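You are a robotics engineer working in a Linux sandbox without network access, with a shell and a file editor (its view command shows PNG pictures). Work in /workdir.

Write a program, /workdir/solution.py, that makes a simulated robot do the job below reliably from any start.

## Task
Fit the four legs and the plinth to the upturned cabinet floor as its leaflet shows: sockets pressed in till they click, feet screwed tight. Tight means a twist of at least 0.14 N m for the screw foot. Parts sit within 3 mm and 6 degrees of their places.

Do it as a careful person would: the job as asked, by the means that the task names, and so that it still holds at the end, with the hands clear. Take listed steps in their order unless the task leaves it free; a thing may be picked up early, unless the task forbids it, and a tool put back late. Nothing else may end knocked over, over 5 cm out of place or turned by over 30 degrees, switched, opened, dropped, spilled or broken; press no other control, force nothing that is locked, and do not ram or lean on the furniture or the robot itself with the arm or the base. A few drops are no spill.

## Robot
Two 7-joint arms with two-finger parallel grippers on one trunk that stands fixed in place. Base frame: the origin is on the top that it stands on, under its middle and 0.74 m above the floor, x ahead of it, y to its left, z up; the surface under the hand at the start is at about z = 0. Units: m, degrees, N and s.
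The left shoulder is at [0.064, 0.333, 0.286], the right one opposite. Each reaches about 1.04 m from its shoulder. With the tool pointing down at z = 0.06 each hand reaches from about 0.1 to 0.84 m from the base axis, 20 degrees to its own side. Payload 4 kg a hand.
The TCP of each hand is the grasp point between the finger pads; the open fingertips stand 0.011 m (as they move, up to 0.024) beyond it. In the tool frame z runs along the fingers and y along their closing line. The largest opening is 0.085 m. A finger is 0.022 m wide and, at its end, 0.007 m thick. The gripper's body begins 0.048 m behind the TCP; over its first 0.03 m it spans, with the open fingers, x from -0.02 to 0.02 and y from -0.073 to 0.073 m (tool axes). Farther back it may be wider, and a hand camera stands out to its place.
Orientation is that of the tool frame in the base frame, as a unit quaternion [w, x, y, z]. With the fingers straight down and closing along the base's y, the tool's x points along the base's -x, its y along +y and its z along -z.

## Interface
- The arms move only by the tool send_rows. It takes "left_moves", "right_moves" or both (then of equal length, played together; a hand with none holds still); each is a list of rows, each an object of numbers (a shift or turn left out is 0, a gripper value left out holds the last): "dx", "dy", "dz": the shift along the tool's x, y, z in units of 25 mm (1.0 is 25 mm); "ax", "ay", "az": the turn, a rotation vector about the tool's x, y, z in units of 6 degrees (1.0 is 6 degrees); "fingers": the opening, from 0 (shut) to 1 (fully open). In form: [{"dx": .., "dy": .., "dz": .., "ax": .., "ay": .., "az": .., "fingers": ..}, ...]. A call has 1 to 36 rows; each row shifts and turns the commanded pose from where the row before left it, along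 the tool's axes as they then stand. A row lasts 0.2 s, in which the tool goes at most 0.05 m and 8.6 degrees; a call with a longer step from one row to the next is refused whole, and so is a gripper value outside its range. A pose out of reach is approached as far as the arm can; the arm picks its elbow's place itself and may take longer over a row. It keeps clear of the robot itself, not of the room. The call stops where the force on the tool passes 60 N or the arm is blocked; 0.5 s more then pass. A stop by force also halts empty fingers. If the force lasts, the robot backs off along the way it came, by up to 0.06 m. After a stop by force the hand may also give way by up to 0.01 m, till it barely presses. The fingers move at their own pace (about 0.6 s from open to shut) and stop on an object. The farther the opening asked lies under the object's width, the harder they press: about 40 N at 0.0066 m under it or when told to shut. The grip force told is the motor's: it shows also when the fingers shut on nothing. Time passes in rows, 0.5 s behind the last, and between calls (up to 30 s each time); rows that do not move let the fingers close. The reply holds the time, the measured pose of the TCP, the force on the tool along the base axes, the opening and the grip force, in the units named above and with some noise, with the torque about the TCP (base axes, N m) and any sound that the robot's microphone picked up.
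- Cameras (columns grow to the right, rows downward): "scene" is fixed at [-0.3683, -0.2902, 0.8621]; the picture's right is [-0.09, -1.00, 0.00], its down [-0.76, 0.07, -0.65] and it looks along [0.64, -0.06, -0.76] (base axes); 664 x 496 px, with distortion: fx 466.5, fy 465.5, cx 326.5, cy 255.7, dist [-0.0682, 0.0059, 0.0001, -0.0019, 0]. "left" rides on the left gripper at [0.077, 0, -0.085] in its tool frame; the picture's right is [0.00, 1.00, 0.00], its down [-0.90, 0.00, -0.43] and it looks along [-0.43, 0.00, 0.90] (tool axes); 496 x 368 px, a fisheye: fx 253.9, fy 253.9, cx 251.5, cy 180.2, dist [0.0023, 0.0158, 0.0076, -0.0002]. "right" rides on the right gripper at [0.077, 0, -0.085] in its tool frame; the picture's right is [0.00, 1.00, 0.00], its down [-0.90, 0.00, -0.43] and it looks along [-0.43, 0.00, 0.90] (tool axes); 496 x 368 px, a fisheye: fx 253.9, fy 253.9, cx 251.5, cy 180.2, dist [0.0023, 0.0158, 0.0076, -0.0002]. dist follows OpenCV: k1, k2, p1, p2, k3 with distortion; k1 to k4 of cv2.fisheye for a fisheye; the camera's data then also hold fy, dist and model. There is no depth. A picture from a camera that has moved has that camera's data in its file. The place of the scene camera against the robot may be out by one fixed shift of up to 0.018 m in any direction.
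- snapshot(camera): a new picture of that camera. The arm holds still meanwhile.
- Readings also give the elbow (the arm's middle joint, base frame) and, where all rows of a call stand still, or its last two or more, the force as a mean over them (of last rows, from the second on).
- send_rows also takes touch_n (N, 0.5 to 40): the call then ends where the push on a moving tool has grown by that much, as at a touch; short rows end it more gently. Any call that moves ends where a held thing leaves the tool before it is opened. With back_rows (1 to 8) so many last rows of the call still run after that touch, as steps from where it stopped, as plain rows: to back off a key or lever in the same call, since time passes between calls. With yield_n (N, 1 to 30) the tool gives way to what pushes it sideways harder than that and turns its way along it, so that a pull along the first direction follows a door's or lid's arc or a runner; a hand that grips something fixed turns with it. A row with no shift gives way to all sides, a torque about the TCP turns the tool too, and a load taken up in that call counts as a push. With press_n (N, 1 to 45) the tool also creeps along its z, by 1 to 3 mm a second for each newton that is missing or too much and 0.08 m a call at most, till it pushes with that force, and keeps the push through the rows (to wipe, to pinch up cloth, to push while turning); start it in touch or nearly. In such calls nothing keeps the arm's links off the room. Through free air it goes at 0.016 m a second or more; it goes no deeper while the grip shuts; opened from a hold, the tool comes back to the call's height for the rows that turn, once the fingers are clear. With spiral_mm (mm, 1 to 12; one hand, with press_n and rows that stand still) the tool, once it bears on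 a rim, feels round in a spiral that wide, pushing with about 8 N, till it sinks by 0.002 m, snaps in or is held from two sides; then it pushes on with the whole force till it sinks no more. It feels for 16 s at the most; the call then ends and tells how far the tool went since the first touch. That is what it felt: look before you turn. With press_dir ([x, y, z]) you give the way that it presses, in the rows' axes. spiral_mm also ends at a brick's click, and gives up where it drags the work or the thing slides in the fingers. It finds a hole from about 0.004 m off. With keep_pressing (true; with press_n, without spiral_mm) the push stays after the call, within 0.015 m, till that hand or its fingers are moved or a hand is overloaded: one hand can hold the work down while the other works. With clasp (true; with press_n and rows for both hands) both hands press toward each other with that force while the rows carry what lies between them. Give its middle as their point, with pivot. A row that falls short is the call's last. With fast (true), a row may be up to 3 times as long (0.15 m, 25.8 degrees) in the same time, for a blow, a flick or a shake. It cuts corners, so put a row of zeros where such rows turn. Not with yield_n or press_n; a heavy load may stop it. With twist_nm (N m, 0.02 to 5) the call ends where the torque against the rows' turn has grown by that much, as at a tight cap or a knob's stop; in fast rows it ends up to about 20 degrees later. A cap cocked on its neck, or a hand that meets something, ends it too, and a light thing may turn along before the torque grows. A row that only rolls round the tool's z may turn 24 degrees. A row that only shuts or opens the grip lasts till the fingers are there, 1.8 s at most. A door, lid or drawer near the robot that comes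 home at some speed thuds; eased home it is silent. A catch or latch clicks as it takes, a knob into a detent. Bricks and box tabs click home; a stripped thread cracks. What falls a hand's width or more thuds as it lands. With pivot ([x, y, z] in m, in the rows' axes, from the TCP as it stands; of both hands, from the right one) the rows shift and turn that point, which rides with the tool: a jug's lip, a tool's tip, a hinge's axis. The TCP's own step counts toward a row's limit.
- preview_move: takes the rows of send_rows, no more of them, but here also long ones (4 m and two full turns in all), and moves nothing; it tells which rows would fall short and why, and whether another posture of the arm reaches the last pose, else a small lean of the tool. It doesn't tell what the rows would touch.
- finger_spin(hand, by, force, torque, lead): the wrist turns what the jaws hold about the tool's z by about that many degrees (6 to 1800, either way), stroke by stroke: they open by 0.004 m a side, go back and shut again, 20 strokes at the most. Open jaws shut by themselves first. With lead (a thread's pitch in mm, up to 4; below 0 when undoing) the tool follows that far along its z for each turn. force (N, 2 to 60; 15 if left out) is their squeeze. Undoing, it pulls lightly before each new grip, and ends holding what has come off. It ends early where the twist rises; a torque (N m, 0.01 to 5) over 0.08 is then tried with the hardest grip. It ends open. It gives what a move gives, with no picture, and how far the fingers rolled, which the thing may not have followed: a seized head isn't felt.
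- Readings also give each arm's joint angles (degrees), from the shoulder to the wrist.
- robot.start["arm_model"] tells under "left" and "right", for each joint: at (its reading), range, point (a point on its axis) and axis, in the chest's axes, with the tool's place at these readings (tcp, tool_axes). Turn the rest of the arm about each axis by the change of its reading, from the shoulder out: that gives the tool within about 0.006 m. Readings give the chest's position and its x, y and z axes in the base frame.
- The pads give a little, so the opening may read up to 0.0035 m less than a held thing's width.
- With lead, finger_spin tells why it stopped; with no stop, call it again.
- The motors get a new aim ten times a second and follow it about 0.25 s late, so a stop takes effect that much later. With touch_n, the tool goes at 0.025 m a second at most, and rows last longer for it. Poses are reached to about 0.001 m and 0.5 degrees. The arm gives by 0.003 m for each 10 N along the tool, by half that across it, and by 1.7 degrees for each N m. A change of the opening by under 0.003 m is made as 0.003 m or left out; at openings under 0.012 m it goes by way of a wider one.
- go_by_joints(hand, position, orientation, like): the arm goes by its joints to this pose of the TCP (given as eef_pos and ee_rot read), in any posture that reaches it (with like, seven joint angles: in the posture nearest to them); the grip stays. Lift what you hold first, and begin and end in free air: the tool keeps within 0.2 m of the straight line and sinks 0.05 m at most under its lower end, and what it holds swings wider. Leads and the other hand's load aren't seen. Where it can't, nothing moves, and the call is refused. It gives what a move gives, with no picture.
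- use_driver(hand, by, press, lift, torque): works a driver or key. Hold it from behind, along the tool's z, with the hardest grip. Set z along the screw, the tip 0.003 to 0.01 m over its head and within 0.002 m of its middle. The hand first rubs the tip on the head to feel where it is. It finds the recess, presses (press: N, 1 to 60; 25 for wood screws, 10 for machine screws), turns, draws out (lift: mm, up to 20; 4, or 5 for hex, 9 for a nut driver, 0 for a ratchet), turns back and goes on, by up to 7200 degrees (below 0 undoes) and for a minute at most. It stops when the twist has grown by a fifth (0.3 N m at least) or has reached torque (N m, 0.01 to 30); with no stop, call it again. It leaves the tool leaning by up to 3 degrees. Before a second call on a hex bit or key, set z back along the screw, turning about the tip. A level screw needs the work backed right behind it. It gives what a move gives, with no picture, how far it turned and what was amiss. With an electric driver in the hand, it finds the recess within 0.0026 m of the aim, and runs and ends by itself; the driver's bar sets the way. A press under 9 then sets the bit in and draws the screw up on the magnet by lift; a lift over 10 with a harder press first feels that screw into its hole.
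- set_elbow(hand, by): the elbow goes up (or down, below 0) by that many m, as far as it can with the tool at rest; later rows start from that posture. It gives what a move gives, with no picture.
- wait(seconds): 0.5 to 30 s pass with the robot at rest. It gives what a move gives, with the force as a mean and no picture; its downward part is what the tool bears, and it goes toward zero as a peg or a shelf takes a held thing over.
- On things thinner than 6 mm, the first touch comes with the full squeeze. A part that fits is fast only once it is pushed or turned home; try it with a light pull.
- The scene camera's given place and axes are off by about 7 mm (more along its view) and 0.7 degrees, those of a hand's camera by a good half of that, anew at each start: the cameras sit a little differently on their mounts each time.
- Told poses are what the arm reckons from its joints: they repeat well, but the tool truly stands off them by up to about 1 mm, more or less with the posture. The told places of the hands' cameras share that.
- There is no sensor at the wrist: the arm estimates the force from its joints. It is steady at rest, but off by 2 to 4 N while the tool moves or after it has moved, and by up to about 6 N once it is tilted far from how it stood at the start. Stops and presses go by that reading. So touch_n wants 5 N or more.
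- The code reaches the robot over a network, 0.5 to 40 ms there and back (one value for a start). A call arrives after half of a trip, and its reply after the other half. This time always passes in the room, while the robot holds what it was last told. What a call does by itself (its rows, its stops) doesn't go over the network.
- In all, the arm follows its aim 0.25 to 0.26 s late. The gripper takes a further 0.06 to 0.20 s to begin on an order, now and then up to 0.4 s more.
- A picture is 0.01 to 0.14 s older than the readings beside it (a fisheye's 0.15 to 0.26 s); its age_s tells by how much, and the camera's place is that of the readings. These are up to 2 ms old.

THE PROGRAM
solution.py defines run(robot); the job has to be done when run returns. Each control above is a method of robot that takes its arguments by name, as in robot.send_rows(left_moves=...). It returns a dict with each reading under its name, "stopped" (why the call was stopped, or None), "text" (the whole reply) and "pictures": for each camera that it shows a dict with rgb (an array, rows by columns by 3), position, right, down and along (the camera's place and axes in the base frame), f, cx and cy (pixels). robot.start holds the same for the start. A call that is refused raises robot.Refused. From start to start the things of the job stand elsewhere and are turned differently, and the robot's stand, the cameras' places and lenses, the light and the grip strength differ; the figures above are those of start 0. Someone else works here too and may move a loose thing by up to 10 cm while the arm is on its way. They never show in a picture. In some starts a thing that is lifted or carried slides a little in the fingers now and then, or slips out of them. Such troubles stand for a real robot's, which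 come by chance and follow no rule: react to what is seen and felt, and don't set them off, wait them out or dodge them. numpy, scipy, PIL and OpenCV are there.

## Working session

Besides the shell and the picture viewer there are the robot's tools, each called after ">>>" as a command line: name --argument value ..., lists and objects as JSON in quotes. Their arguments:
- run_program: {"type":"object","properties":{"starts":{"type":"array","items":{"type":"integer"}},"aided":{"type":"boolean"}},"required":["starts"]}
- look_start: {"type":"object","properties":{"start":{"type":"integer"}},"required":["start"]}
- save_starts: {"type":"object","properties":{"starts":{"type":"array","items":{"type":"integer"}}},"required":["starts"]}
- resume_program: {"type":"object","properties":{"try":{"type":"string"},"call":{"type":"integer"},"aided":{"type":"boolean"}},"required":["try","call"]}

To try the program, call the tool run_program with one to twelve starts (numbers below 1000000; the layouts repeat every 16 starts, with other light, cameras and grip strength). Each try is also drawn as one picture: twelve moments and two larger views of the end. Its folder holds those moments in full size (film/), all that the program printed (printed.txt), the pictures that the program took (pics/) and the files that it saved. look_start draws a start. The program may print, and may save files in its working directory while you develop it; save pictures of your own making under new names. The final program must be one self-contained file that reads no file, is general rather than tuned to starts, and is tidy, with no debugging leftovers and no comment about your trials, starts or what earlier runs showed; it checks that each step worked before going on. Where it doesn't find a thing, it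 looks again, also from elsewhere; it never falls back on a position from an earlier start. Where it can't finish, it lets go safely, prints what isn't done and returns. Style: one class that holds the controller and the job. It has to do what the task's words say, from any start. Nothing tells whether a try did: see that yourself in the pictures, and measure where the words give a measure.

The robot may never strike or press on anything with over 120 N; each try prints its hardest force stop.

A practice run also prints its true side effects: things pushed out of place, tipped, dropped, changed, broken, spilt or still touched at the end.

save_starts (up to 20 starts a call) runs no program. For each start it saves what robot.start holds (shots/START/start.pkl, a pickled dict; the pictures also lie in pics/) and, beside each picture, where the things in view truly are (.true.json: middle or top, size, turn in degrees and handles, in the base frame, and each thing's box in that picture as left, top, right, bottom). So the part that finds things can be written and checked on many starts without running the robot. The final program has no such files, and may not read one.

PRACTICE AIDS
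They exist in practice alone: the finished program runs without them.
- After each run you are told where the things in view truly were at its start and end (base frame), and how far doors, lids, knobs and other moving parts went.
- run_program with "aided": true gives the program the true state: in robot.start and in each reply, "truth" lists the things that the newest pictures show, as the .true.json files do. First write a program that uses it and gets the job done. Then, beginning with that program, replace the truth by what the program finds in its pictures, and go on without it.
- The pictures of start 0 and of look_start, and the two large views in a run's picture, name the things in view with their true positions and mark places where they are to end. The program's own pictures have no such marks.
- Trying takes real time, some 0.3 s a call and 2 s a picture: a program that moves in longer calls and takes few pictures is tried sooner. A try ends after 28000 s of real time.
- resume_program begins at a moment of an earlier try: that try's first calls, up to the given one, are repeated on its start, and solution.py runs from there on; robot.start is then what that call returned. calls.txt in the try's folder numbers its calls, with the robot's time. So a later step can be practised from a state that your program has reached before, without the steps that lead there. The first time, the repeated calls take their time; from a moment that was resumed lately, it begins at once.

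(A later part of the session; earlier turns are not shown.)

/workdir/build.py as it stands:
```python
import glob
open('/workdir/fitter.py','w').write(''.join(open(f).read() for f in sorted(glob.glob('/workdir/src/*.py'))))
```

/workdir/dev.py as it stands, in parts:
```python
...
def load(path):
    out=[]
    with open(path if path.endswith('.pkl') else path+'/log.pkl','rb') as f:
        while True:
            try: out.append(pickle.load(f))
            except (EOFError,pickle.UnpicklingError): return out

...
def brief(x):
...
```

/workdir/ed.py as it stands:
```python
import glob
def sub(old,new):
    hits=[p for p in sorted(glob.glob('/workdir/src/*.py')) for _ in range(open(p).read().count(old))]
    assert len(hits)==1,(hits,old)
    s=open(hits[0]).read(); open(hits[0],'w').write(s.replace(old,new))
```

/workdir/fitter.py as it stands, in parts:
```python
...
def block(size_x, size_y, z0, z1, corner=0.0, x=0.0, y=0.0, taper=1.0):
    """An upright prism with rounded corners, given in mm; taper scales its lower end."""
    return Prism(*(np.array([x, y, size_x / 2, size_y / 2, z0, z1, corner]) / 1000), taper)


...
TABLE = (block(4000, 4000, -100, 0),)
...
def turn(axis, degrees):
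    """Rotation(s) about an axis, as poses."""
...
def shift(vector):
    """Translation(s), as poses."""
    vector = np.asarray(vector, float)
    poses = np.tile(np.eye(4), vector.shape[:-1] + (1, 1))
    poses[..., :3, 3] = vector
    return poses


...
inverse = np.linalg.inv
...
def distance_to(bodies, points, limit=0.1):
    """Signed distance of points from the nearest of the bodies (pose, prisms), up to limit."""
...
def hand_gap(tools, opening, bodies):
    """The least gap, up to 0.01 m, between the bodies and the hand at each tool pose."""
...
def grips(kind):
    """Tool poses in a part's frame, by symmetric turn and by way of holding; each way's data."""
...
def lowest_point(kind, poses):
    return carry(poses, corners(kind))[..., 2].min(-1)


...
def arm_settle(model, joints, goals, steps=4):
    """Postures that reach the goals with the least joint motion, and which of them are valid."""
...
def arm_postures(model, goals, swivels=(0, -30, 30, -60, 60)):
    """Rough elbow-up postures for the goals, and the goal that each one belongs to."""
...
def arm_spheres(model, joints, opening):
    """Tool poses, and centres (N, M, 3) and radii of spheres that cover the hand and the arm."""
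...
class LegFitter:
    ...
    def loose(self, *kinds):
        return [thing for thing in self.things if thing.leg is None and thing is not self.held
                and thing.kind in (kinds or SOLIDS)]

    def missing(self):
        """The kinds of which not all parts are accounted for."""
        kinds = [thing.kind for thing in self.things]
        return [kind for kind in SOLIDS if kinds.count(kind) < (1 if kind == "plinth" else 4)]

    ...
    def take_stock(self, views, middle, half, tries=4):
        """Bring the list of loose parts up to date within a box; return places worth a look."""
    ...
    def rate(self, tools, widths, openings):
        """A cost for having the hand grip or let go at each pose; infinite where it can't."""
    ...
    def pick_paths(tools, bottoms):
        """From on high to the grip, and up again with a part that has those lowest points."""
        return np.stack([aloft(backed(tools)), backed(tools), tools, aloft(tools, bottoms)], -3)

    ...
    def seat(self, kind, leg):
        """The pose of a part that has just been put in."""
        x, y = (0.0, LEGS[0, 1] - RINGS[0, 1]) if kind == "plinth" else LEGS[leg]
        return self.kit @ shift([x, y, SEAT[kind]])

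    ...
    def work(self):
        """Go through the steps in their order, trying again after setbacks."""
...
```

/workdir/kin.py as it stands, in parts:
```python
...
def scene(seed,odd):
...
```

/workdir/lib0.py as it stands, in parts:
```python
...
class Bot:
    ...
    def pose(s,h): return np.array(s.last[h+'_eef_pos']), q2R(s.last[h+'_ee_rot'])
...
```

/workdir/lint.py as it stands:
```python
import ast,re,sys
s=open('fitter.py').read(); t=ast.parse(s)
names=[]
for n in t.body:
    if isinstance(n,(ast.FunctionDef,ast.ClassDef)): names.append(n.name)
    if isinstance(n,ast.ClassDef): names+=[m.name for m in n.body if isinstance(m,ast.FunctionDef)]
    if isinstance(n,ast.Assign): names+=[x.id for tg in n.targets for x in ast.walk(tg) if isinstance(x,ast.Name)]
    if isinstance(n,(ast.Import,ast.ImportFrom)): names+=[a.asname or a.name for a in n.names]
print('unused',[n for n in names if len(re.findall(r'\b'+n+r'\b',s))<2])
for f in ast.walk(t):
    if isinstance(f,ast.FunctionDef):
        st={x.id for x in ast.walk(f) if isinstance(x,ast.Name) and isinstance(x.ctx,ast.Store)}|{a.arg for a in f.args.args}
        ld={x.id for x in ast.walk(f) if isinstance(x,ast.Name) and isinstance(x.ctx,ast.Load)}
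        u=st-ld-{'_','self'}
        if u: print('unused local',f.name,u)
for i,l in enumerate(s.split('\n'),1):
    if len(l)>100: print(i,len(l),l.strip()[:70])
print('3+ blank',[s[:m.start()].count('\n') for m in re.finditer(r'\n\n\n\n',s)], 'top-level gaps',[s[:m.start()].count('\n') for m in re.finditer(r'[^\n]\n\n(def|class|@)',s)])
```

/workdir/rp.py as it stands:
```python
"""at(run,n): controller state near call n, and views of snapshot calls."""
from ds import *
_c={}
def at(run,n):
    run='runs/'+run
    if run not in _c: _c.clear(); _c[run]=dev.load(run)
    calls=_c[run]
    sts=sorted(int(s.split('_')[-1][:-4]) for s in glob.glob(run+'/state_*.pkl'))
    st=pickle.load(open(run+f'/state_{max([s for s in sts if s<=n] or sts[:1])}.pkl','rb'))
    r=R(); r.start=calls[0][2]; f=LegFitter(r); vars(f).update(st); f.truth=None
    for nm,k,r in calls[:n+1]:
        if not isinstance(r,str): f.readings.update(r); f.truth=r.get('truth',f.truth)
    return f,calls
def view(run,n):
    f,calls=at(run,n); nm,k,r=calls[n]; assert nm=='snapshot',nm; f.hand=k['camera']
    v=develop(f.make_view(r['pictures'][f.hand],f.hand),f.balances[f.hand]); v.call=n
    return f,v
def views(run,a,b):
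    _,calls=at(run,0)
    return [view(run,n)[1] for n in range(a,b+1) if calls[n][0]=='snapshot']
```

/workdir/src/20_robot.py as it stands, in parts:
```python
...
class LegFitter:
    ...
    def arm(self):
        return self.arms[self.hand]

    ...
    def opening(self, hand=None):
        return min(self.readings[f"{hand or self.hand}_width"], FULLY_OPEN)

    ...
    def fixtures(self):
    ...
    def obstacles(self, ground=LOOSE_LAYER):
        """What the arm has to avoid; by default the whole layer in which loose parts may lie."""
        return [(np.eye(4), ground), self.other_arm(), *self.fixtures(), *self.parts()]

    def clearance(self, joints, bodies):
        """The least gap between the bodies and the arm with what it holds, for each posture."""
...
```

View /workdir/runs/022_start125/film/11_865s.png

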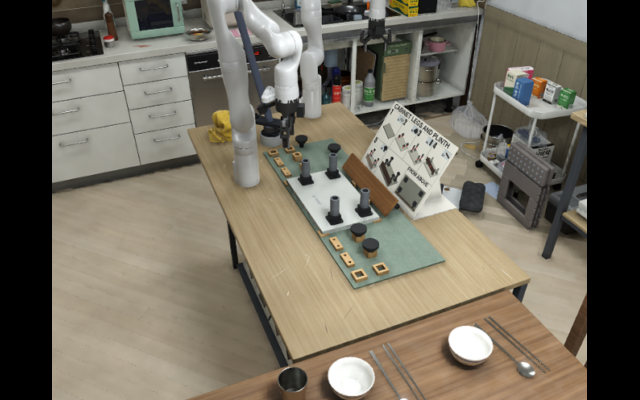

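```bash
cd /workdir; cat src/15_parts.py
```

```text
def colour_balance(views, kit):
    """The camera's gains for red, green and blue, from how it shows the mat."""
    spots = carry(kit, np.array([[x, y, MAT_TOP] for x in np.arange(-0.43, 0.44, 0.02)
                                 for y in (0.05, 0.08, 0.11, 0.16, 0.19) if abs(x) > 0.2]))
    colours = colours_at(views, spots) + 1.0
    return np.median(colours / colours.mean(1, keepdims=True), 0) / MAT_COLOUR


def develop(view, balance):
    """Add a picture's tones, and how much each pixel looks like a dark or a grey part."""
    red, green, blue = np.moveaxis(view.rgb / np.float32(balance), -1, 0)
    light = (red + green + blue) / 3
    orange, greenish = (cv2.GaussianBlur(tint, (0, 0), 0.9)
                        for tint in (red - blue, green - (red + blue) / 2))
    tint = np.maximum(orange / 0.31, greenish / 0.085)
    ground = (tint > 0.7 * light + 10) & (view.free > 0)
    level = np.percentile(light[ground], 60) if ground.sum() > 2000 else 150.0
    light = cv2.GaussianBlur(light, (0, 0), 0.6) / level
    white = light + 1.5 * np.minimum(orange / level, 0)
    view.parts = np.clip(np.minimum(1.35 - 1.6 * tint / level, (1.15 - white) / 0.3),
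                         0, 1).astype(np.float32)
    warmth = orange / (light * level + 10)
    view.brown = np.clip(np.minimum((warmth - 0.37) / 0.12, (1.1 - light) / 0.2),
                         0, 1).astype(np.float32)
    view.tones = np.dstack([light, orange / level * 0.5, greenish / level * 1.5]).astype(np.float32)
    return view


def likeness(view, kind, pixels):
    """How much the picture looks like a part of that kind at the pixels (0 to 1)."""
    like = sample(view.parts, pixels)
    return np.maximum(like, sample(view.brown, pixels)) if kind == "plinth" else like


def crossings(origin, points, pose, prisms, shrink):
    """Where sight lines first enter the prisms, as a share of the way to the points."""
    start = (origin - pose[:3, 3]) @ pose[:3, :3]
    ways = (points - origin) @ pose[:3, :3]
    first = np.full(len(points), np.inf)
    for prism in prisms:
        normals, offsets = faces(prism)
        rates = ways @ normals.T + 1e-12
        shares = (offsets - shrink - normals @ start) / rates
        enter = np.where(rates < 0, shares, -np.inf).max(1)
        leave = np.where(rates > 0, shares, np.inf).min(1)
        first = np.where((enter < leave) & (leave > 0), np.minimum(first, enter), first)
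    return first


def in_the_way(view, kind, pose, bodies):
    """Those prisms of the bodies that may hide some of a part at the pose."""
    lines = carry(pose, filling(kind, 0.02)) - view.pose[:3, 3]
    ways = view.pose[:3, 3] + lines * np.linspace(0.3, 1.0, 12)[:, None, None]
    return [(place, (prism,)) for place, prisms in bodies
            if distance_to([(place, prisms)], ways, 0.03).min() < 0.025 for prism in prisms
            if distance_to([(place, (prism,))], ways, 0.03).min() < 0.025]


def visible_edges(view, kind, pose, bodies):
    """Edge points that a view shows: their places, directions, sides and if they are outline."""
    points, directions, first, second = edges(kind)
    eye = carry(inverse(pose), view.pose[None, :3, 3])[0]
    facing = [((eye - points) * normal).sum(1) > 0 for normal in (first, second)]
    contour = facing[0] != facing[1]
    crease = facing[0] & facing[1] & ((first * second).sum(1) < 0.85)
    opening = facing[0] & ((first * second).sum(1) > 0.9999)
    index = np.flatnonzero(contour | crease | opening)
    hit = crossings(eye, points[index], np.eye(4), SOLIDS[kind], 0.0002)
    clear = hit > 1
    world = carry(pose, points[index])
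    for place, prisms in bodies:
        clear &= crossings(view.pose[:3, 3], world, place, prisms, -0.0003) > 0.995
    outline = (contour[index] & np.isinf(hit))[clear]
    index = index[clear]
    return points[index], directions[index], (first + second)[index], outline


def seek_edges(view, kind, pose, bodies, reach):
    """Search the picture across each edge point, up to reach pixels to either side."""
    points, directions, sides, outline = visible_edges(view, kind, pose, bodies)
    pixels, ahead, beside = project(view, carry(pose, np.stack(
        [points, points + 0.0005 * directions, points + 0.0005 * sides])))
    along = ahead - pixels
    across = unit(along[:, ::-1] * [1, -1])
    across *= np.sign(((beside - pixels) * across).sum(1) + 1e-9)[:, None]
    steps = np.arange(-reach - 1.5, reach + 1.6, 0.5)
    lines = pixels[:, None] + across[:, None] * steps[:, None]
    tones = sum(sample(view.tones, lines + unit(along)[:, None] * k) for k in (-1, 0, 1)) / 3
    rise = tones[:, 3:] - tones[:, :-3]
    strength = norm(rise) / (0.25 + tones[..., :1].mean(1) / 3)
    inward = rise[..., 0] + 2 * (rise[..., 1] + rise[..., 2]) < 0
    strength[outline[:, None] & inward & (kind != "plinth")] *= 0.2
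    steps = steps[:-3] + 0.75
    before, here, after = strength[:, :-2], strength[:, 1:-1], strength[:, 2:]
    peak = (here >= before) & (here > after)
    merit = np.sqrt(here) * np.exp(-(steps[1:-1] / reach) ** 2) * peak
    rows, best = np.arange(len(points)), merit.argmax(1)
    before, here, after = before[rows, best], here[rows, best], after[rows, best]
    offset = steps[best + 1] + np.clip(0.25 * (after - before) / (2 * here - before - after + 1e-9),
                                       -0.5, 0.5)
    usable = sample(view.free, lines[:, [0, len(steps) // 2, -1]]).all(1) & (norm(along) > 0.1)
    weight = np.clip((here - 0.04) / 0.2, 0, 1) * (merit.max(1) > 0)
    weight *= np.where(outline, 1.0, 0.5) * np.minimum(norm(along) * 2, 1)
    inside, outside = likeness(view, kind, pixels + across * np.array([-2.0, 2.5])[:, None, None])
    return SimpleNamespace(**{name: values[usable] for name, values in dict(
        points=points, across=across, found=pixels + across * offset[:, None], offset=offset,
        weight=weight, outline=outline, contrast=inside - 0.5 * outside,
        sharp=here > 0.07).items()})


def agreement(match):
    """How well each edge point meets an edge, once a small shift of the whole view is taken out."""
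    weighted = match.across * match.weight[:, None]
    slip = np.linalg.solve(weighted.T @ match.across + 4 * np.eye(2), weighted.T @ match.offset)
    return match.sharp * np.exp(-(match.offset - match.across @ slip) ** 2)


def fit_shape(kind, pose, views, bodies=(), slack=(0.01,) * 3 + (10,) * 3, reaches=(6, 4, 2.5, 2),
              middle=None):
    """Refine a part's pose on its edges in the views, and tell how well it then fits (0 to 1).

    slack says how far the given pose may be off, along and about the axes of a frame in the
    part: by default its own axes, at its middle.
    """
    middle = shift(np.mean(bounds(SOLIDS[kind]), 0)) if middle is None else middle
    given, stiffness = pose @ middle, 1 / np.r_[slack[:3], np.radians(slack[3:])]
    hiders = [in_the_way(view, kind, pose, bodies) for view in views]
    trials = middle @ nudge(np.eye(7, 6) * 1e-4) @ inverse(middle)
    for reach in (*reaches, None):
        matches = [seek_edges(view, kind, pose, near, reach or 2)
                   for view, near in zip(views, hiders)]
        for _ in range(3 if reach else 0):
            drift = inverse(given) @ pose @ middle
            twist = Rotation.from_matrix(drift[:3, :3]).as_rotvec()
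            rates, misses = [np.diag(stiffness)], [np.r_[drift[:3, 3], twist] * stiffness]
            for view, match in zip(views, matches):
                gaps = ((project(view, carry(pose @ trials, match.points)) - match.found)
                        * match.across).sum(-1)
                trust = np.sqrt(match.weight) / (1 + (gaps[6] / (0.4 * reach)) ** 2)
                rates.append((gaps[:6] - gaps[6]).T / 1e-4 * trust[:, None])
                misses.append(gaps[6] * trust)
            step = np.linalg.lstsq(np.vstack(rates), -np.concatenate(misses), rcond=None)[0]
            pose = pose @ middle @ nudge(step) @ inverse(middle)
    if sum(match.outline.sum() for match in matches) < 12:
        return pose, 0.0
    agreed = np.concatenate([agreement(match) for match in matches])
    outline, contrast = (np.concatenate([getattr(match, name) for match in matches])
                         for name in ("outline", "contrast"))
    return pose, (np.average(agreed, weights=np.where(outline, 1, 0.4))
                  * np.clip(contrast, 0, 1)[outline].mean() ** 0.3)


def sweep(kind, pose, changes, views, bodies):
    """Of many poses near a given one, that whose outline best divides part from ground."""
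    poses, merit = pose @ changes, np.zeros(len(changes))
    for view in views:
        points, directions, sides, outline = visible_edges(
            view, kind, pose, in_the_way(view, kind, pose, bodies))
        across = unit(np.cross(directions, points - carry(inverse(pose), view.pose[None, :3, 3])))
        across *= np.sign((across * sides).sum(1))[:, None]
        picked = np.flatnonzero(outline)[::outline.sum() // 70 + 1]
        for side in (-1, 1):
            pixels = project(view, carry(poses, (points + side * 0.0025 * across)[picked]))
            votes = (likeness(view, kind, pixels) - 0.5) * sample(view.free, pixels)
            merit -= side * votes.sum(1)
    return poses[merit.argmax()]


def voxels(frame, low, high, pitch):
    """The size and the points of a grid that fills a box in the frame."""
    grid = np.meshgrid(*(np.arange(a, b, pitch, np.float32) for a, b in zip(low, high)),
                       indexing="ij", copy=False)
    return grid[0].shape, carry(np.float32(frame), np.stack(grid, -1).reshape(-1, 3))


def carve(views, points, known, layer="parts"):
    """Which points look like a part from every side, leaving aside the known bodies."""
    yes, no = np.zeros((2, len(points)), np.int16)
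    for view in views:
        hidden = np.zeros_like(view.free)
        for pose, prisms in known:
            paint(hidden, view, pose, prisms)
        hidden = cv2.dilate(hidden, np.ones((3, 3), np.uint8))
        verdict = np.where(getattr(view, layer) > 0.5, 1 - hidden, 2).astype(np.uint8) * view.free
        for index in np.array_split(np.flatnonzero(no < 3), len(points) // 50000 + 1):
            index = index[norm(points[index] - view.pose[:3, 3]) < 0.5]
            pixels = np.round(project(view, points[index])[:, ::-1]).astype(int)
            inside = ((pixels >= 0) & (pixels < verdict.shape)).all(1)
            votes = verdict[tuple(pixels[inside].T)]
            yes[index[inside]] += votes == 1
            no[index[inside]] += votes == 2
    return (yes >= 2) & (no < 3) & (no <= 0.25 * yes)


@lru_cache(None)
def attitudes(kind):
    """Orientations about its middle that cover all the ways in which a part can lie."""
    poses = [turn(Z, heading) @ turn(Y, tilt) for tilt in range(0, 181, 15) for heading in
             np.linspace(0, 360, int(20 * np.sin(np.radians(tilt))) + 1, endpoint=False)]
    spins = np.arange(0, 180, 22.5) if kind == "socket" else [0]
    return combine(poses, turn(Z, spins), shift(-np.mean(bounds(SOLIDS[kind]), 0)))


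def guesses(kind, solid, origin, count):
    """Poses in which a part fills much of a voxel solid, the best and distinct ones first."""
    depth = ndimage.distance_transform_edt(solid) - ndimage.distance_transform_edt(~solid)
    field = ndimage.gaussian_filter(np.clip(depth, -3, 1), 0.8)
    slopes = np.stack(np.gradient(ndimage.gaussian_filter(np.clip(depth, -6, 2), 1.0)), -1)
    cells = np.argwhere(solid)
    thickness = ndimage.gaussian_filter(solid.astype(float), 3)
    seed = np.unravel_index(thickness.argmax(), solid.shape)
    places = np.tile(cells[norm(cells - seed) < 9].mean(0), (len(attitudes(kind)), 1))
    clouds = carry(attitudes(kind), filling(kind, 0.008)) / VOXEL
    for _ in range(8):
        index = tuple(np.moveaxis(np.clip(np.round(clouds + places[:, None]).astype(int), 0,
                                          np.array(solid.shape) - 1), -1, 0))
        places += 3 * slopes[index].mean(1)
    poses = shift(origin + places * VOXEL) @ attitudes(kind)
    merit, upright = field[index].mean(1), poses[:, 2, 2] > 0.999
    standing = poses[(merit + 9 * upright).argmax()].copy()
    standing[2, 3] = min(standing[2, 3], MAT_TOP) if standing[2, 3] < 0.025 else standing[2, 3]
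    chosen = list(standing @ turn(Z, np.arange(0, 180, 22.5) if kind == "socket" else [0]))
    merit[angle(poses[:, :3, 2], Z) < 10] = -np.inf
    for _ in range(count):
        chosen.append(poses[merit.argmax()])
        similar = angle(poses[:, :3, 2], chosen[-1][:3, 2]) < 28
        if kind == "socket":
            similar &= abs(poses[:, :3, 0] @ chosen[-1][:3, 0]) > 0.85
        merit[similar] = -np.inf
    return chosen


def best_views(views, point, count):
    """Near and clear views of a point, from different sides."""
    if not views:
        return []
    lines = np.array([view.pose[:3, 3] - point for view in views])
    patch = point + np.r_[np.eye(3), -np.eye(3)] * 0.025
    merit = np.array([sample(view.free, project(view, patch)).mean() ** 2 for view in views])
    merit = merit / norm(lines) ** 2 * (norm(lines) < 0.5)
    chosen = []
    while len(chosen) < count and merit.max() > 0:
        chosen.append(merit.argmax())
        merit *= np.clip(angle(lines, lines[chosen[-1]]) / 30, 0.3, 1)
        merit[chosen[-1]] = 0
    return [views[i] for i in chosen]


def fit_turned(kind, pose, views, bodies, **options):
    """Like fit_shape, but also trying the changes about and along its axis that look alike."""
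    best = fit_shape(kind, pose, views, bodies, **options)
    spins = turn(Z, {"socket": [90], "tube": [22.5, 45, 67.5]}.get(kind, [0]))
    for changes in (spins, shift([-0.005 * Z, 0.005 * Z])):
        best = max([best] + [fit_shape(kind, guess, views, bodies, **options, reaches=(4, 2.5, 2))
                             for guess in best[0] @ changes], key=lambda fit: fit[1])
    return best


def fit_held(kind, tool, grip, views, bodies=()):
    """The pose of a part that may have slid or swung between the finger pads, and its fit."""
    start, hand = tool @ grip, inverse(grip)
    pads = (shift(carry(hand, 0.01 * Z[None])[0])
            @ turn(Z, np.degrees(np.arctan2(hand[1, 1], hand[0, 1])) - 90))
    rocks, spins = kind == "foot", kind == "tube"
    slack = (5e-4, 1e-4, 5e-4, 1.0 if rocks else 0.1, 0.5, 2.0 if spins else 0.1)

    def attempt(guess):
        pose, quality = fit_shape(kind, guess, views, bodies, slack, (5, 3, 2), pads)
        toll = (8 * norm(((pose - start) @ pads)[:3, 3]) + 0.015 * angle(pose[:3, 2], start[:3, 2])
                + 0.002 * turn_between(pose, start))
        return SimpleNamespace(pose=pose, quality=quality, merit=quality - min(toll, 0.12))

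    def best_of(pose, changes):
        return max(map(attempt, pose @ pads @ changes @ inverse(pads)), key=lambda fit: fit.merit)

    slides = shift(np.outer(np.arange(-0.004, 0.021, 0.004), -Z))
    best = best_of(start, slides)
    if best.quality < GOOD_FIT - 0.1:
        best = best_of(start, combine(slides, shift(np.outer([0, -0.006, 0.006], X)),
                                      turn(Y, [0, -10, 10, -22, 22, -36, 36, -52, 52])))
    if spins:
        best = best_of(best.pose, inverse(pads) @ turn(Z, np.arange(-40, 45, 10)) @ pads)
    steps = np.concatenate([shift(0.002 * np.array([X, -X, Z, -Z])), turn(Y, [-7, -3, 3, 7]),
                            turn(X, [-3, 3] if rocks else [0]), turn(Z, [-4, 4] if spins else [0])])
    for _ in range(4):
        better = best_of(best.pose, steps)
        if better.merit < best.merit + 0.005:
            break
        best = better
    return best.pose, best.quality


def identify(starts, views, bodies, rounds):
    """The best fit (kind, pose, fit) from rough guesses; a poor one is shaken and fitted anew."""
    random, best = np.random.default_rng(0), (None, None, 0.0)
    for _ in range(rounds):
        fits = []
        for kind, guess in starts:
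            near = best_views(views, middle_of(kind, guess), 4)
            if near:
                fits.append((kind, near, *fit_shape(kind, guess, near, bodies,
                                                    reaches=(9, 6, 4, 2.5, 2))))
        fits.sort(key=lambda fit: -fit[3])
        ranks = [fit[0] for fit in fits]
        best = max([best] + [(kind, *fit_turned(kind, pose, near, bodies))
                             for i, (kind, near, pose, _) in enumerate(fits)
                             if i < 2 or ranks.index(kind) == i], key=lambda fit: fit[2])
        if best[2] > GOOD_FIT + 0.1:
            break
        starts = [(kind, shaken(kind, pose, random)) for kind, _, pose, _ in fits[:5] * 4]
    return best


def shaken(kind, pose, random):
    middle = shift(np.mean(bounds(SOLIDS[kind]), 0))
    return pose @ middle @ nudge(random.normal(0, [0.002] * 3 + [0.25] * 3)) @ inverse(middle)


def find_parts(views, frame, low, high, known, fixtures, kinds, tries=4):
    """New parts (kind, pose, fit) in a box of the frame, and places where others may stand."""
    size, points = voxels(frame, low, high, VOXEL)
    alive = np.flatnonzero(carve(views, points, known))
    alive = alive[distance_to(fixtures + known, points[alive]) > 0]
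    found, suspects = [], []
    while True:
        solid = np.zeros(size, bool)
        solid.flat[alive] = True
        labels, _ = ndimage.label(ndimage.binary_opening(solid, np.ones((3, 3, 2))))
        sizes = np.bincount(labels.ravel())[1:] * VOXEL ** 3
        if sizes.max(initial=0) < 1.2e-5:
            return found, suspects
        cells = np.argwhere(labels == sizes.argmax() + 1)
        first, last = np.maximum(cells.min(0) - 8, 0), cells.max(0) + 9
        box = tuple(map(slice, first, last))
        piece = ndimage.binary_dilation(labels[box] == sizes.argmax() + 1, iterations=4,
                                        mask=solid[box])
        bodies = known + [(pose, SOLIDS[kind]) for kind, pose, _ in found]
        starts = [(kind, frame @ guess) for kind in kinds for guess in
                  guesses(kind, np.pad(piece, 4), low + (first - 4) * VOXEL, tries)]
        kind, pose, quality = identify(starts, views, fixtures + bodies, rounds=tries // 4)
        before = len(alive)
        if quality > GOOD_FIT:
            body = (pose, SOLIDS[kind])
            alive = alive[distance_to([body], points[alive]) > 0.006]
        if len(alive) < before - 100:
            found.append((kind, pose, quality))
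            alive = alive[carve(views, points[alive], bodies + [body])]
        else:
            alive = np.setdiff1d(alive, np.ravel_multi_index(cells.T, solid.shape))
            if cells[:, 2].min() < 6:
                suspects.append(carry(frame, low + cells * VOXEL).mean(0) * [1, 1, 0] + 0.03 * Z)


def something_new(view, point, bodies):
    """Whether a picture shows, near a point, something like a part that no known body explains."""
    known = np.zeros_like(view.free)
    for pose, prisms in bodies:
        paint(known, view, pose, prisms)
    odd = (view.parts > 0.8) & (view.free > cv2.dilate(known, np.ones((11, 11), np.uint8)))
    rows, columns = np.nonzero(ndimage.binary_opening(odd, np.ones((13, 13))))
    places = at_height(view, np.c_[columns, rows], 0.03)
    return (norm((places - point)[:, :2]) < 0.1).sum() > 300


def find_plinth(views, frame, low, high, known):
    """The plinth's pose from its brown board, and the fit; the pose is None if it isn't seen."""
    size, points = voxels(frame, low, high, 0.006)
    labels, _ = ndimage.label(carve(views, points, (), "brown").reshape(size))
    clouds = [points[labels.ravel() == number]
              for number in np.flatnonzero(np.bincount(labels.ravel())[1:] > 200) + 1]
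    clouds.sort(key=lambda cloud: norm(np.sqrt(np.linalg.eigvalsh(np.cov(cloud.T)))
                                       - [0.005, 0.02, 0.1]))
    random, best = np.random.default_rng(0), (None, 0.0)
    board = shift(np.mean(bounds(SOLIDS["plinth"][:1]), 0))
    for cloud in clouds[:3] * 2:
        along = unit(np.linalg.svd(cloud - cloud.mean(0), full_matrices=False)[2][0] * [1, 1, 0])
        line = turn(Z, np.degrees(np.arctan2(along[1], along[0])))
        middle = line[:3, :3] @ np.mean(np.percentile(cloud @ line[:3, :3], [2, 98], axis=0), 0)
        ends = middle + np.outer([-0.15, 0.15], along)
        near = list({id(view): view for end in ends for view in best_views(views, end, 3)}.values())
        for guess in combine(shift(middle) @ line, turn(Z, [0, 180]), turn(X, PLINTH_ROLLS),
                             inverse(board)):
            for scale in (1, 1, 0.6, 0.4, 0.2):
                steps = random.normal(0, [0.02, 0.008, 0.008, 0.12, 0.04, 0.04], (600, 6))
                changes = board @ nudge(np.r_[np.zeros((1, 6)), scale * steps]) @ inverse(board)
                guess = sweep("plinth", guess, changes, near, known)
            best = max(best, fit_shape("plinth", guess, near, known), key=lambda fit: fit[1])
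        if best[1] > GOOD_FIT + 0.05:
            break
    return best
```

```bash
cd /workdir; cat > t37.py <<'EOF'
from rp import *
import sys
run=sys.argv[1]
_,calls=at(run,0); n=len(calls)-1
f,_=at(run,n)
pl=[t for t in f.things if t.kind=='plinth'][0]
ways=grips('plinth'); tools=(pl.pose@ways.poses)
print(tools.shape, f.parked.keys(), f.arm.low,f.arm.high)
for f.hand in ('right','left'):
    costs=f.rate(tools,ways.width,ways.opening)
    print(f.hand,np.isfinite(costs).sum())
    G=tools[0]
    rough,own=arm_postures(f.arm,G)
    for i in range(len(G)):
        if G[i,2,2]>-.1: continue
        g=[hand_gap(G[i:i+1],ways.opening[i],[b])[0] for b in f.obstacles(TABLE)]
        j=int(np.argmin(g))
        if f.hand=='right' or 1: print(i,ways.opening[i].round(3),np.round((inverse(f.kit)@G[i])[:3,2],2),(own==i).sum(),'gap',round(g[j],4),j,len(f.fixtures())+1,costs[0,i].round(1))
EOF
python3 t37.py 022_start125 | awk 'NR<4 || NR%3==0' | head -50
```

```text
(1, 30, 4, 4) dict_keys(['right', 'left']) [-169. -120. -169.   14. -167.    8. -167.] [169.  120.  169.  143.5 167.  112.  167. ]
right 0
0 0.038 [ 0.5  -0.52 -0.69] 4 gap -0.0012 21 21 inf
3 0.038 [ 0.  -0.6 -0.8] 4 gap -0.0017 21 21 inf
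6 0.038 [-0.5  -0.52 -0.69] 0 gap -0.0012 21 21 inf
9 0.038 [-0.17 -0.59 -0.79] 4 gap -0.0017 21 21 inf
12 0.038 [ 0.34 -0.57 -0.75] 5 gap -0.0015 21 21 inf
15 0.028 [ 0.34 -0.57 -0.75] 5 gap -0.0009 21 21 inf
18 0.028 [-0.17 -0.59 -0.79] 3 gap -0.0011 21 21 inf
21 0.028 [-0.64 -0.46 -0.61] 0 gap -0.0002 21 21 inf
24 0.028 [-0.17 -0.59 -0.79] 3 gap -0.0011 21 21 inf
27 0.028 [ 0.34 -0.57 -0.75] 5 gap -0.0009 21 21 inf
left 0
2 0.038 [ 0.17 -0.59 -0.79] 3 gap -0.0017 21 21 inf
5 0.038 [-0.34 -0.57 -0.75] 0 gap -0.0015 21 21 inf
8 0.038 [-0.34 -0.57 -0.75] 0 gap -0.0015 21 21 inf
11 0.038 [ 0.17 -0.59 -0.79] 5 gap -0.0017 21 21 inf
14 0.028 [ 0.5  -0.52 -0.69] 5 gap -0.0006 21 21 inf
17 0.028 [ 0.  -0.6 -0.8] 0 gap -0.0011 21 21 inf
20 0.028 [-0.5  -0.52 -0.69] 0 gap -0.0006 21 21 inf
23 0.028 [-0.34 -0.57 -0.75] 0 gap -0.001 21 21 inf
26 0.028 [ 0.17 -0.59 -0.79] 5 gap -0.0011 21 21 inf
29 0.028 [ 0.64 -0.46 -0.61] 5 gap -0.0001 21 21 inf
```

```bash
cd /workdir; python3 - <<'EOF'
import json,glob,numpy as np
for s in range(16):
    t=json.load(open(glob.glob(f'shots/{s}/pics/*scene*.true.json')[0]))
    t=t if isinstance(t,list) else t.get('things',t)
    L=[x for x in t if 'leaflet' in x['name']][0]; P=[x for x in t if 'floor' in x['name'] or 'panel' in x['name']][0]
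    c=lambda x:np.array(x.get('centre',x.get('middle')))
    d=c(L)-c(P); print(s,round((d[0]-d[1])*.7071,4),round((d[0]+d[1])*.7071,4),c(L)[2],L['size'],L['yaw'])
EOF
grep -n -i "force\|stop" runs/022_start131/trace.txt | cut -c1-220 | head; cat runs/022_start131/printed.txt | cut -c1-200; grep -n "search_near\|take_stock\|snapshot" runs/022_start129/trace.txt | tail -40 | cut -c1-200 | head -20
```

```text
0 0.0 0.3196 0.133 [0.42, 0.193, 0.265] -45.0
1 0.0 0.3196 0.133 [0.42, 0.193, 0.265] -45.0
2 0.0007 0.3189 0.133 [0.42, 0.193, 0.265] -45.0
3 0.0 0.3196 0.133 [0.42, 0.193, 0.265] -45.0
4 0.0 0.3196 0.133 [0.42, 0.193, 0.265] -45.0
5 0.0 0.3182 0.133 [0.42, 0.193, 0.265] -45.0
6 0.0 0.3196 0.133 [0.42, 0.193, 0.265] -45.0
7 0.0 0.3196 0.133 [0.42, 0.193, 0.265] -45.0
8 0.0 0.3196 0.133 [0.42, 0.193, 0.265] -45.0
9 0.0 0.3196 0.133 [0.42, 0.193, 0.265] -45.0
10 0.0 0.3182 0.133 [0.42, 0.193, 0.265] -45.0
11 0.0 0.3196 0.133 [0.42, 0.193, 0.265] -45.0
12 0.0 0.3196 0.133 [0.42, 0.193, 0.265] -45.0
13 0.0071 0.321 0.133 [0.42, 0.193, 0.265] -44.0
14 0.0007 0.3189 0.133 [0.42, 0.193, 0.265] -45.0
15 0.0 0.3196 0.133 [0.42, 0.193, 0.265] -45.0
14:  190 #110   advance -> 0.006106 F[0.7, -0.2, 0.5] M[-0.11, 0.25, 0.12] w36.0 z64.8 the force on the
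26:  231 #142   advance -> 0.006809 F[-3.5, 2.6, 1.2] M[-0.07, 0.17, -0.03] w36.0 z63.5 the force on the
27:  232 #143    send_rows heard: snap | stops so far: 1, the hardest at 60 N | stopped in row 5 (right hand): the force on the tool passed its limit at 60 N (the readings are from after the stop); the commanded pose is 
39:  277 #173   advance -> 0.00513 F[-0.8, -0.2, -0.3] M[-0.31, 0.01, -0.11] w36.0 z61.6 the force on the
59:  350 #215    go_by_joints stops so far: 1, the hardest at 60 N z156.9
60:  350 #215   !! put_down a move was stopped: the held thing left the tool q []
71:  403 #245    advance 6 -> 0.01598 F[-1.1, -1.0, 1.2] M[0.07, -0.04, -0.04] w28.0 z45.4 the force on the
84:  462 #275    advance 6 -> 0.01389 F[-2.0, -0.3, 0.3] M[-0.09, 0.35, -0.06] w36.0 z58.7 the force on the
94:  507 #304   advance -> 0.006504 F[0.7, 0.2, 2.1] M[-0.14, 0.32, -0.07] w36.0 z61.6 the force on the
175:  865 #528    finger_spin stops so far: 1, the hardest at 60 N | fingers rolled: 850.0 | strokes: 6 z150.7
Trying again, as the socket is not where it was
Trying again, as a move was stopped: the held thing left the tool
4:  126 #87    take_stock -> [[0.4976, -0.9634, 0.03]] missing []
166:  975 #520   search_near [0.3462, -0.1587, 0.1594] 
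167:  994 #533    take_stock -> [] missing []
191: 1172 #578   search_near [0.2818, -0.1021, -0.0045] 
192: 1188 #591    take_stock -> [] missing []
196: 1190 #592   search_near [0.2816, -0.1018, -0.005] 
197: 1204 #604    take_stock -> [] missing []
201: 1206 #605   search_near [0.2817, -0.102, -0.0047] 
202: 1221 #618    take_stock -> [] missing []
206: 1223 #619   search_near [0.2817, -0.1016, -0.0049] 
207: 1239 #631    take_stock -> [] missing []
211: 1241 #632   search_near [0.2815, -0.1019, -0.0044] 
212: 1268 #649    take_stock -> [] missing []
216: 1270 #650   search_near [0.282, -0.1019, -0.0045] 
217: 1286 #664    take_stock -> [] missing []
221: 1288 #665   search_near [0.2819, -0.1018, -0.0049] 
222: 1304 #677    take_stock -> [] missing []
226: 1306 #678   search_near [0.2816, -0.1018, -0.0046] 
227: 1329 #693    take_stock -> [] missing []
231: 1332 #694   search_near [0.2816, -0.1018, -0.0045] 
```

```bash
cd /workdir; cp -r src src_ctx8_a; python3 - <<'EOF'
from ed import sub
sub("LEAFLET = (block(560, 30, -10, 335),)","LEAFLET = (block(560, 20, -10, 335),)")
sub("    if sum(match.outline.sum() for match in matches) < 12:\n","    if sum(match.outline.sum() for match in matches) < 12 or lowest_point(kind, pose) < -0.008:\n")
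EOF
python3 build.py; cat > t38.py <<'EOF'
from rp import *
import sys,time
f,calls=at('022_start129',520)
V=views('022_start129',521,533)
f,calls=at('022_start129',520)
f.things=[t for t in f.things if not(t.kind=='foot' and t.leg is None)]; f.held=None
print(f.missing(),len(V)); t0=time.time()
s=f.take_stock(V,np.array([.3462,-.1587,.03]),np.array([.16,.16]),14)
print(s,[dev.brief(t) for t in f.loose()],time.time()-t0)
V=views('022_start129',579,591)
f,calls=at('022_start129',578); print([dev.brief(t) for t in f.loose()])
s=f.take_stock(V,np.array([.2818,-.1021,.03]),np.array([.16,.16]),14)
print(s,[dev.brief(t) for t in f.loose()])
EOF
python3 t38.py
cat > t39.py <<'EOF'
from kin import *
import io,contextlib
for seed,(v,z,roll) in list(enumerate([(.134,.02,-37),(.115,.024,-40),(.14,.02,-33),(.15,.016,-31)]))[int(sys.argv[1])::2]:
    f=scene(seed+40,0); pl=f.things[0]
    for k in('socket','tube'):
        for leg,t in enumerate(f.loose(k)): t.leg,t.home,t.pose=leg,True,f.seat(k,leg)
    pl.pose=f.kit@shift([0,v,z])@turn(X,roll); out=io.StringIO(); res='ok'
    with contextlib.redirect_stdout(out):
        try: f.work()
        except Setback as e: res=f'FAIL {e}'
    print((v,z,roll),res,' '.join(f.log[:-8]),flush=True)
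EOF
python3 t39.py 0 & python3 t39.py 1; wait
```

```text
['foot'] 4
[] ['foot<[282.0, -102.5, 56.4] tilt0.5 yaw139.3>'] 3.3709259033203125
['foot<[281.8, -102.1, -28.0] tilt0.1 yaw-43.2>']
[] ['foot<[282.2, -102.6, 55.9] tilt1.2 yaw24.8>']
(0.134, 0.02, -37) FAIL there is no way to take hold of a plinth 
(0.115, 0.024, -40) FAIL there is no way to take hold of a plinth 
(0.15, 0.016, -31) ok pl31 noview
(0.14, 0.02, -33) ok pl33 noview
```

```bash
cd /workdir; grep -n "tilt" dev.py | head -3; python3 t37.py 022_start125 | awk 'NR<3 || NR%3==0' | head -24
```

```text
81:        if x.shape==(4,4): return f'<{(x[:3,3]*1000).round(1).tolist()} tilt{min(angle(x[:3,2],Z),angle(x[:3,2],-Z)):.1f} yaw{np.degrees(np.arctan2(x[1,0],x[0,0])):.1f}>'
136:        return f" err{((c-t['centre'])*1000).round(1)} tilt {angle(P[:3,2],Z):.1f}/{t['tilt']} yaw {(np.degrees(np.arctan2(P[1,0],P[0,0]))-t['yaw']+per/2)%per-per/2:.1f}"
(1, 30, 4, 4) dict_keys(['right', 'left']) [-169. -120. -169.   14. -167.    8. -167.] [169.  120.  169.  143.5 167.  112.  167. ]
right 13
0 0.038 [ 0.5  -0.52 -0.69] 4 gap 0.0038 21 21 16.2
3 0.038 [ 0.  -0.6 -0.8] 4 gap 0.0033 21 21 inf
6 0.038 [-0.5  -0.52 -0.69] 0 gap 0.0038 21 21 inf
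9 0.038 [-0.17 -0.59 -0.79] 4 gap 0.0033 21 21 inf
12 0.038 [ 0.34 -0.57 -0.75] 5 gap 0.0035 21 21 inf
15 0.028 [ 0.34 -0.57 -0.75] 5 gap 0.0041 21 21 15.6
18 0.028 [-0.17 -0.59 -0.79] 3 gap 0.0039 21 21 16.1
21 0.028 [-0.64 -0.46 -0.61] 0 gap 0.0048 21 21 inf
24 0.028 [-0.17 -0.59 -0.79] 3 gap 0.0039 21 21 16.1
27 0.028 [ 0.34 -0.57 -0.75] 5 gap 0.0041 21 21 15.6
left 9
2 0.038 [ 0.17 -0.59 -0.79] 3 gap 0.0033 21 21 inf
5 0.038 [-0.34 -0.57 -0.75] 0 gap 0.0035 21 21 inf
8 0.038 [-0.34 -0.57 -0.75] 0 gap 0.0035 21 21 inf
11 0.038 [ 0.17 -0.59 -0.79] 5 gap 0.0033 21 21 inf
14 0.028 [ 0.5  -0.52 -0.69] 5 gap 0.0044 21 21 15.3
17 0.028 [ 0.  -0.6 -0.8] 0 gap 0.0039 21 21 inf
20 0.028 [-0.5  -0.52 -0.69] 0 gap 0.0044 21 21 inf
23 0.028 [-0.34 -0.57 -0.75] 0 gap 0.004 21 21 inf
26 0.028 [ 0.17 -0.59 -0.79] 5 gap 0.0039 21 21 16.1
29 0.028 [ 0.64 -0.46 -0.61] 5 gap 0.0049 21 21 15.9
```

```bash
cd /workdir; cat > t40.py <<'EOF'
from rp import *
import sys
run=sys.argv[1]
_,calls=at(run,0); n=len(calls)-1
f,_=at(run,n)
pl=[t for t in f.things if t.kind=='plinth'][0]
ways=grips('plinth'); tools=(pl.pose@ways.poses)
for f.hand in ('right','left'):
    costs=f.rate(tools,ways.width,ways.opening)[0]
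    paths=f.pick_paths(tools[0],lowest_point('plinth',pl.pose))
    w=np.flatnonzero(np.isfinite(costs))
    rough,idx=arm_postures(f.arm,paths[w,0]); idx=w[idx]
    first,valid=arm_settle(f.arm,rough,paths[idx,0]); cl=f.clearance(first,f.obstacles())
    j=first; out=[]
    for k in (1,2,3):
        j,ok=arm_settle(f.arm,j,paths[idx,k],steps=5); _,c,r=arm_spheres(f.arm,j,f.opening())
        g=(distance_to(f.obstacles(TABLE),c[:,r>.02])-r[r>.02]).min(1); out.append((ok,g))
    print(f.hand,f.opening())
    for i in range(0,len(idx),4): print(idx[i],first[i].round(),valid[i],cl[i].round(3),[(bool(o[i]),g[i].round(3).item()) for o,g in out])
EOF
python3 t40.py 022_start125
```

```text
right 0.0848
0 [37. 54.  0. 68. 35. 91. 98.] True 0.024 [(True, -0.002), (True, -0.0), (True, 0.025)]
16 [ 27.  60.   0.  48.  21. 104. 110.] True 0.016 [(True, 0.011), (True, -0.002), (True, 0.025)]
29 [ 42.  53.   0.  75.  42.  88. -89.] True 0.023 [(True, -0.001), (True, 0.001), (True, 0.025)]
15 [ 45.  59.  30.  59.   7.  93. 119.] True 0.018 [(True, 0.007), (True, -0.002), (True, 0.025)]
26 [ 38.  62.  30.  49.   0. 102. -57.] True 0.016 [(True, 0.01), (True, -0.002), (True, 0.025)]
0 [ 23.  58. -30.  67.  53. 102.  87.] True 0.024 [(True, -0.002), (True, -0.0), (True, 0.025)]
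16 [ 17.  63. -30.  48.  41. 110.  99.] True 0.016 [(True, 0.011), (True, -0.002), (True, 0.025)]
29 [  27.   57.  -30.   74.   59.  101. -100.] True 0.023 [(True, -0.001), (True, 0.001), (True, 0.025)]
15 [ 54.  66.  60.  59. -15.  94. 134.] True 0.018 [(True, 0.007), (True, -0.002), (True, 0.025)]
28 [ 62.  65.  60.  68.  -9.  84. -49.] True 0.02 [(True, -0.002), (True, -0.001), (True, 0.025)]
left 0.085
0 [  31.   49.   -0.   79.  -63.   45. -132.] True 0.024 [(True, -0.002), (True, -0.001), (True, 0.025)]
16 [  31.   65.   -0.   37.  -39.   79. -161.] True 0.016 [(True, 0.011), (True, -0.002), (True, 0.025)]
29 [ 32.  46.   0.  93. -88.  37.  74.] True 0.023 [(True, -0.001), (True, 0.001), (True, 0.025)]
15 [  18.   59.  -30.   61.  -18.   52. -164.] True 0.018 [(True, 0.007), (True, -0.002), (False, 0.025)]
29 [ 14.  50. -30.  92. -68.  19.  66.] True 0.023 [(True, -0.001), (True, 0.001), (True, 0.025)]
15 [  44.   57.   30.   62.  -71.   72. -140.] True 0.018 [(True, 0.007), (True, -0.002), (True, 0.025)]
28 [ 47.  52.  30.  80. -83.  61.  54.] True 0.02 [(True, -0.002), (True, -0.001), (True, 0.025)]
27 [  9.  68. -60.  60.  18.  52.  -4.] True 0.018 [(True, 0.007), (True, -0.003), (True, 0.025)]
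13 [  60.   62.   61.   80. -101.   81.   53.] True 0.024 [(True, -0.003), (True, -0.001), (True, 0.025)]
26 [ 46.  71.  60.  39. -92.  98.  27.] True 0.016 [(True, 0.01), (True, -0.002), (True, 0.025)]
```

```bash
cd /workdir; python3 - <<'EOF'
from ed import sub
sub("(0.0, 0.228, 0.0), -34.0","(0.0, 0.228, 0.0), -35.0")
sub("LEAFLET = (block(560, 20, -10, 335),)","LEAFLET = (block(560, 20, -10, 330),)")
EOF
python3 build.py; python3 t39.py 0 & python3 t39.py 1; wait; python3 t40.py 022_start130 | head -8
```

```text
(0.134, 0.02, -37) ok pl37 noview
(0.14, 0.02, -33) ok pl33 noview
(0.115, 0.024, -40) ok pl40L noview noview
(0.15, 0.016, -31) ok pl31 noview
right 0.085
0 [37. 54.  0. 70. 35. 92. 99.] True 0.026 [(True, 0.004), (True, 0.007), (True, 0.025)]
10 [ 22.  64.   0.  41.  15. 112. -66.] True 0.027 [(True, 0.015), (True, 0.004), (True, 0.025)]
14 [37. 54.  0. 68. 35. 92. 99.] True 0.026 [(True, 0.004), (True, 0.007), (True, 0.025)]
27 [ 32.  57.   0.  60.  28.  98. -75.] True 0.027 [(True, 0.009), (True, 0.005), (True, 0.025)]
1 [ 45.  58.  30.  62.   8.  93. 119.] True 0.027 [(True, 0.006), (True, 0.005), (True, 0.025)]
11 [ 38.  61.  30.  52.   2. 101. -56.] True 0.027 [(True, 0.013), (True, 0.004), (True, 0.025)]
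15 [ 45.  59.  30.  60.   8.  93. 119.] True 0.027 [(True, 0.009), (True, 0.005), (True, 0.025)]
```

```bash
cd /workdir; python3 lint.py; python3 mkdev.py; cat mkdev.py | head -40; grep -n "truth" dev.py | cut -c1-160; cat sm.py
```

```text
unused ['__init__']
3+ blank [] top-level gaps []
"""mkdev.py [python expr: {start: injections}] -> self-contained traced solution.py"""
import sys,re
f=open('fitter.py').read(); f=f[:f.rindex('def run(robot):')]
d=open('dev.py').read().replace('import fitter\nfrom fitter import *\n','').replace('_fs=fitter.fit_shape','_fs=fit_shape').replace('fitter.fit_shape=_fit','fit_shape=_fit').replace('fitter.STEPS','STEPS')
d=d[:d.index('class Replay')]+d[d.index("KN={"):]
d=re.sub(r'    if state:\n.*\n    else: f=T\(p\)','    f=T(p)',d)
open('solution.py','w').write("import os\nos.environ['OMP_NUM_THREADS']='1'\n"+f+d+f'''
PLAN={sys.argv[1] if len(sys.argv)>1 else {}}
def run(robot):
    INJECT[:]=PLAN.get(int(os.getcwd().split('start')[-1]),[])
    job_run(robot)
''')
9:        s.r=robot; s.start=robot.start; s.Refused=robot.Refused; s.n=0; s.truth=robot.start.get('truth')
19:            if 'truth' in r: s.truth=r['truth']
28:        s.calls=load(path); s.start=s.calls[0][2]; s.n=0; s.truth=s.start.get('truth'); s.clock=0
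36:            if 'truth' in r: s.truth=r['truth']
133:        c=middle_of(kind,P); ts=[t for t in p.truth or [] if KN.get(t['name'])==kind]
"""sm.py RUNPREFIX: one summary per run."""
import sys,glob,re
for d in sorted(glob.glob(f'runs/{sys.argv[1]}_start*'),key=lambda s:int(s.split('start')[-1])):
    t=open(d+'/trace.txt').read().split('\n')
    print('==',d[5:],[l for l in t if 'END' in l],'puts',sum('put_down' in l and '!!' not in l for l in t),'searches',sum('search_near' in l for l in t),'left grasps',sum('grasp' in l and l.endswith('left') for l in t))
    for l in t:
        if '!!' in l or 'heard' in l and 'snap' not in l: print('   ',re.sub(' +',' ',l)[:150])
```

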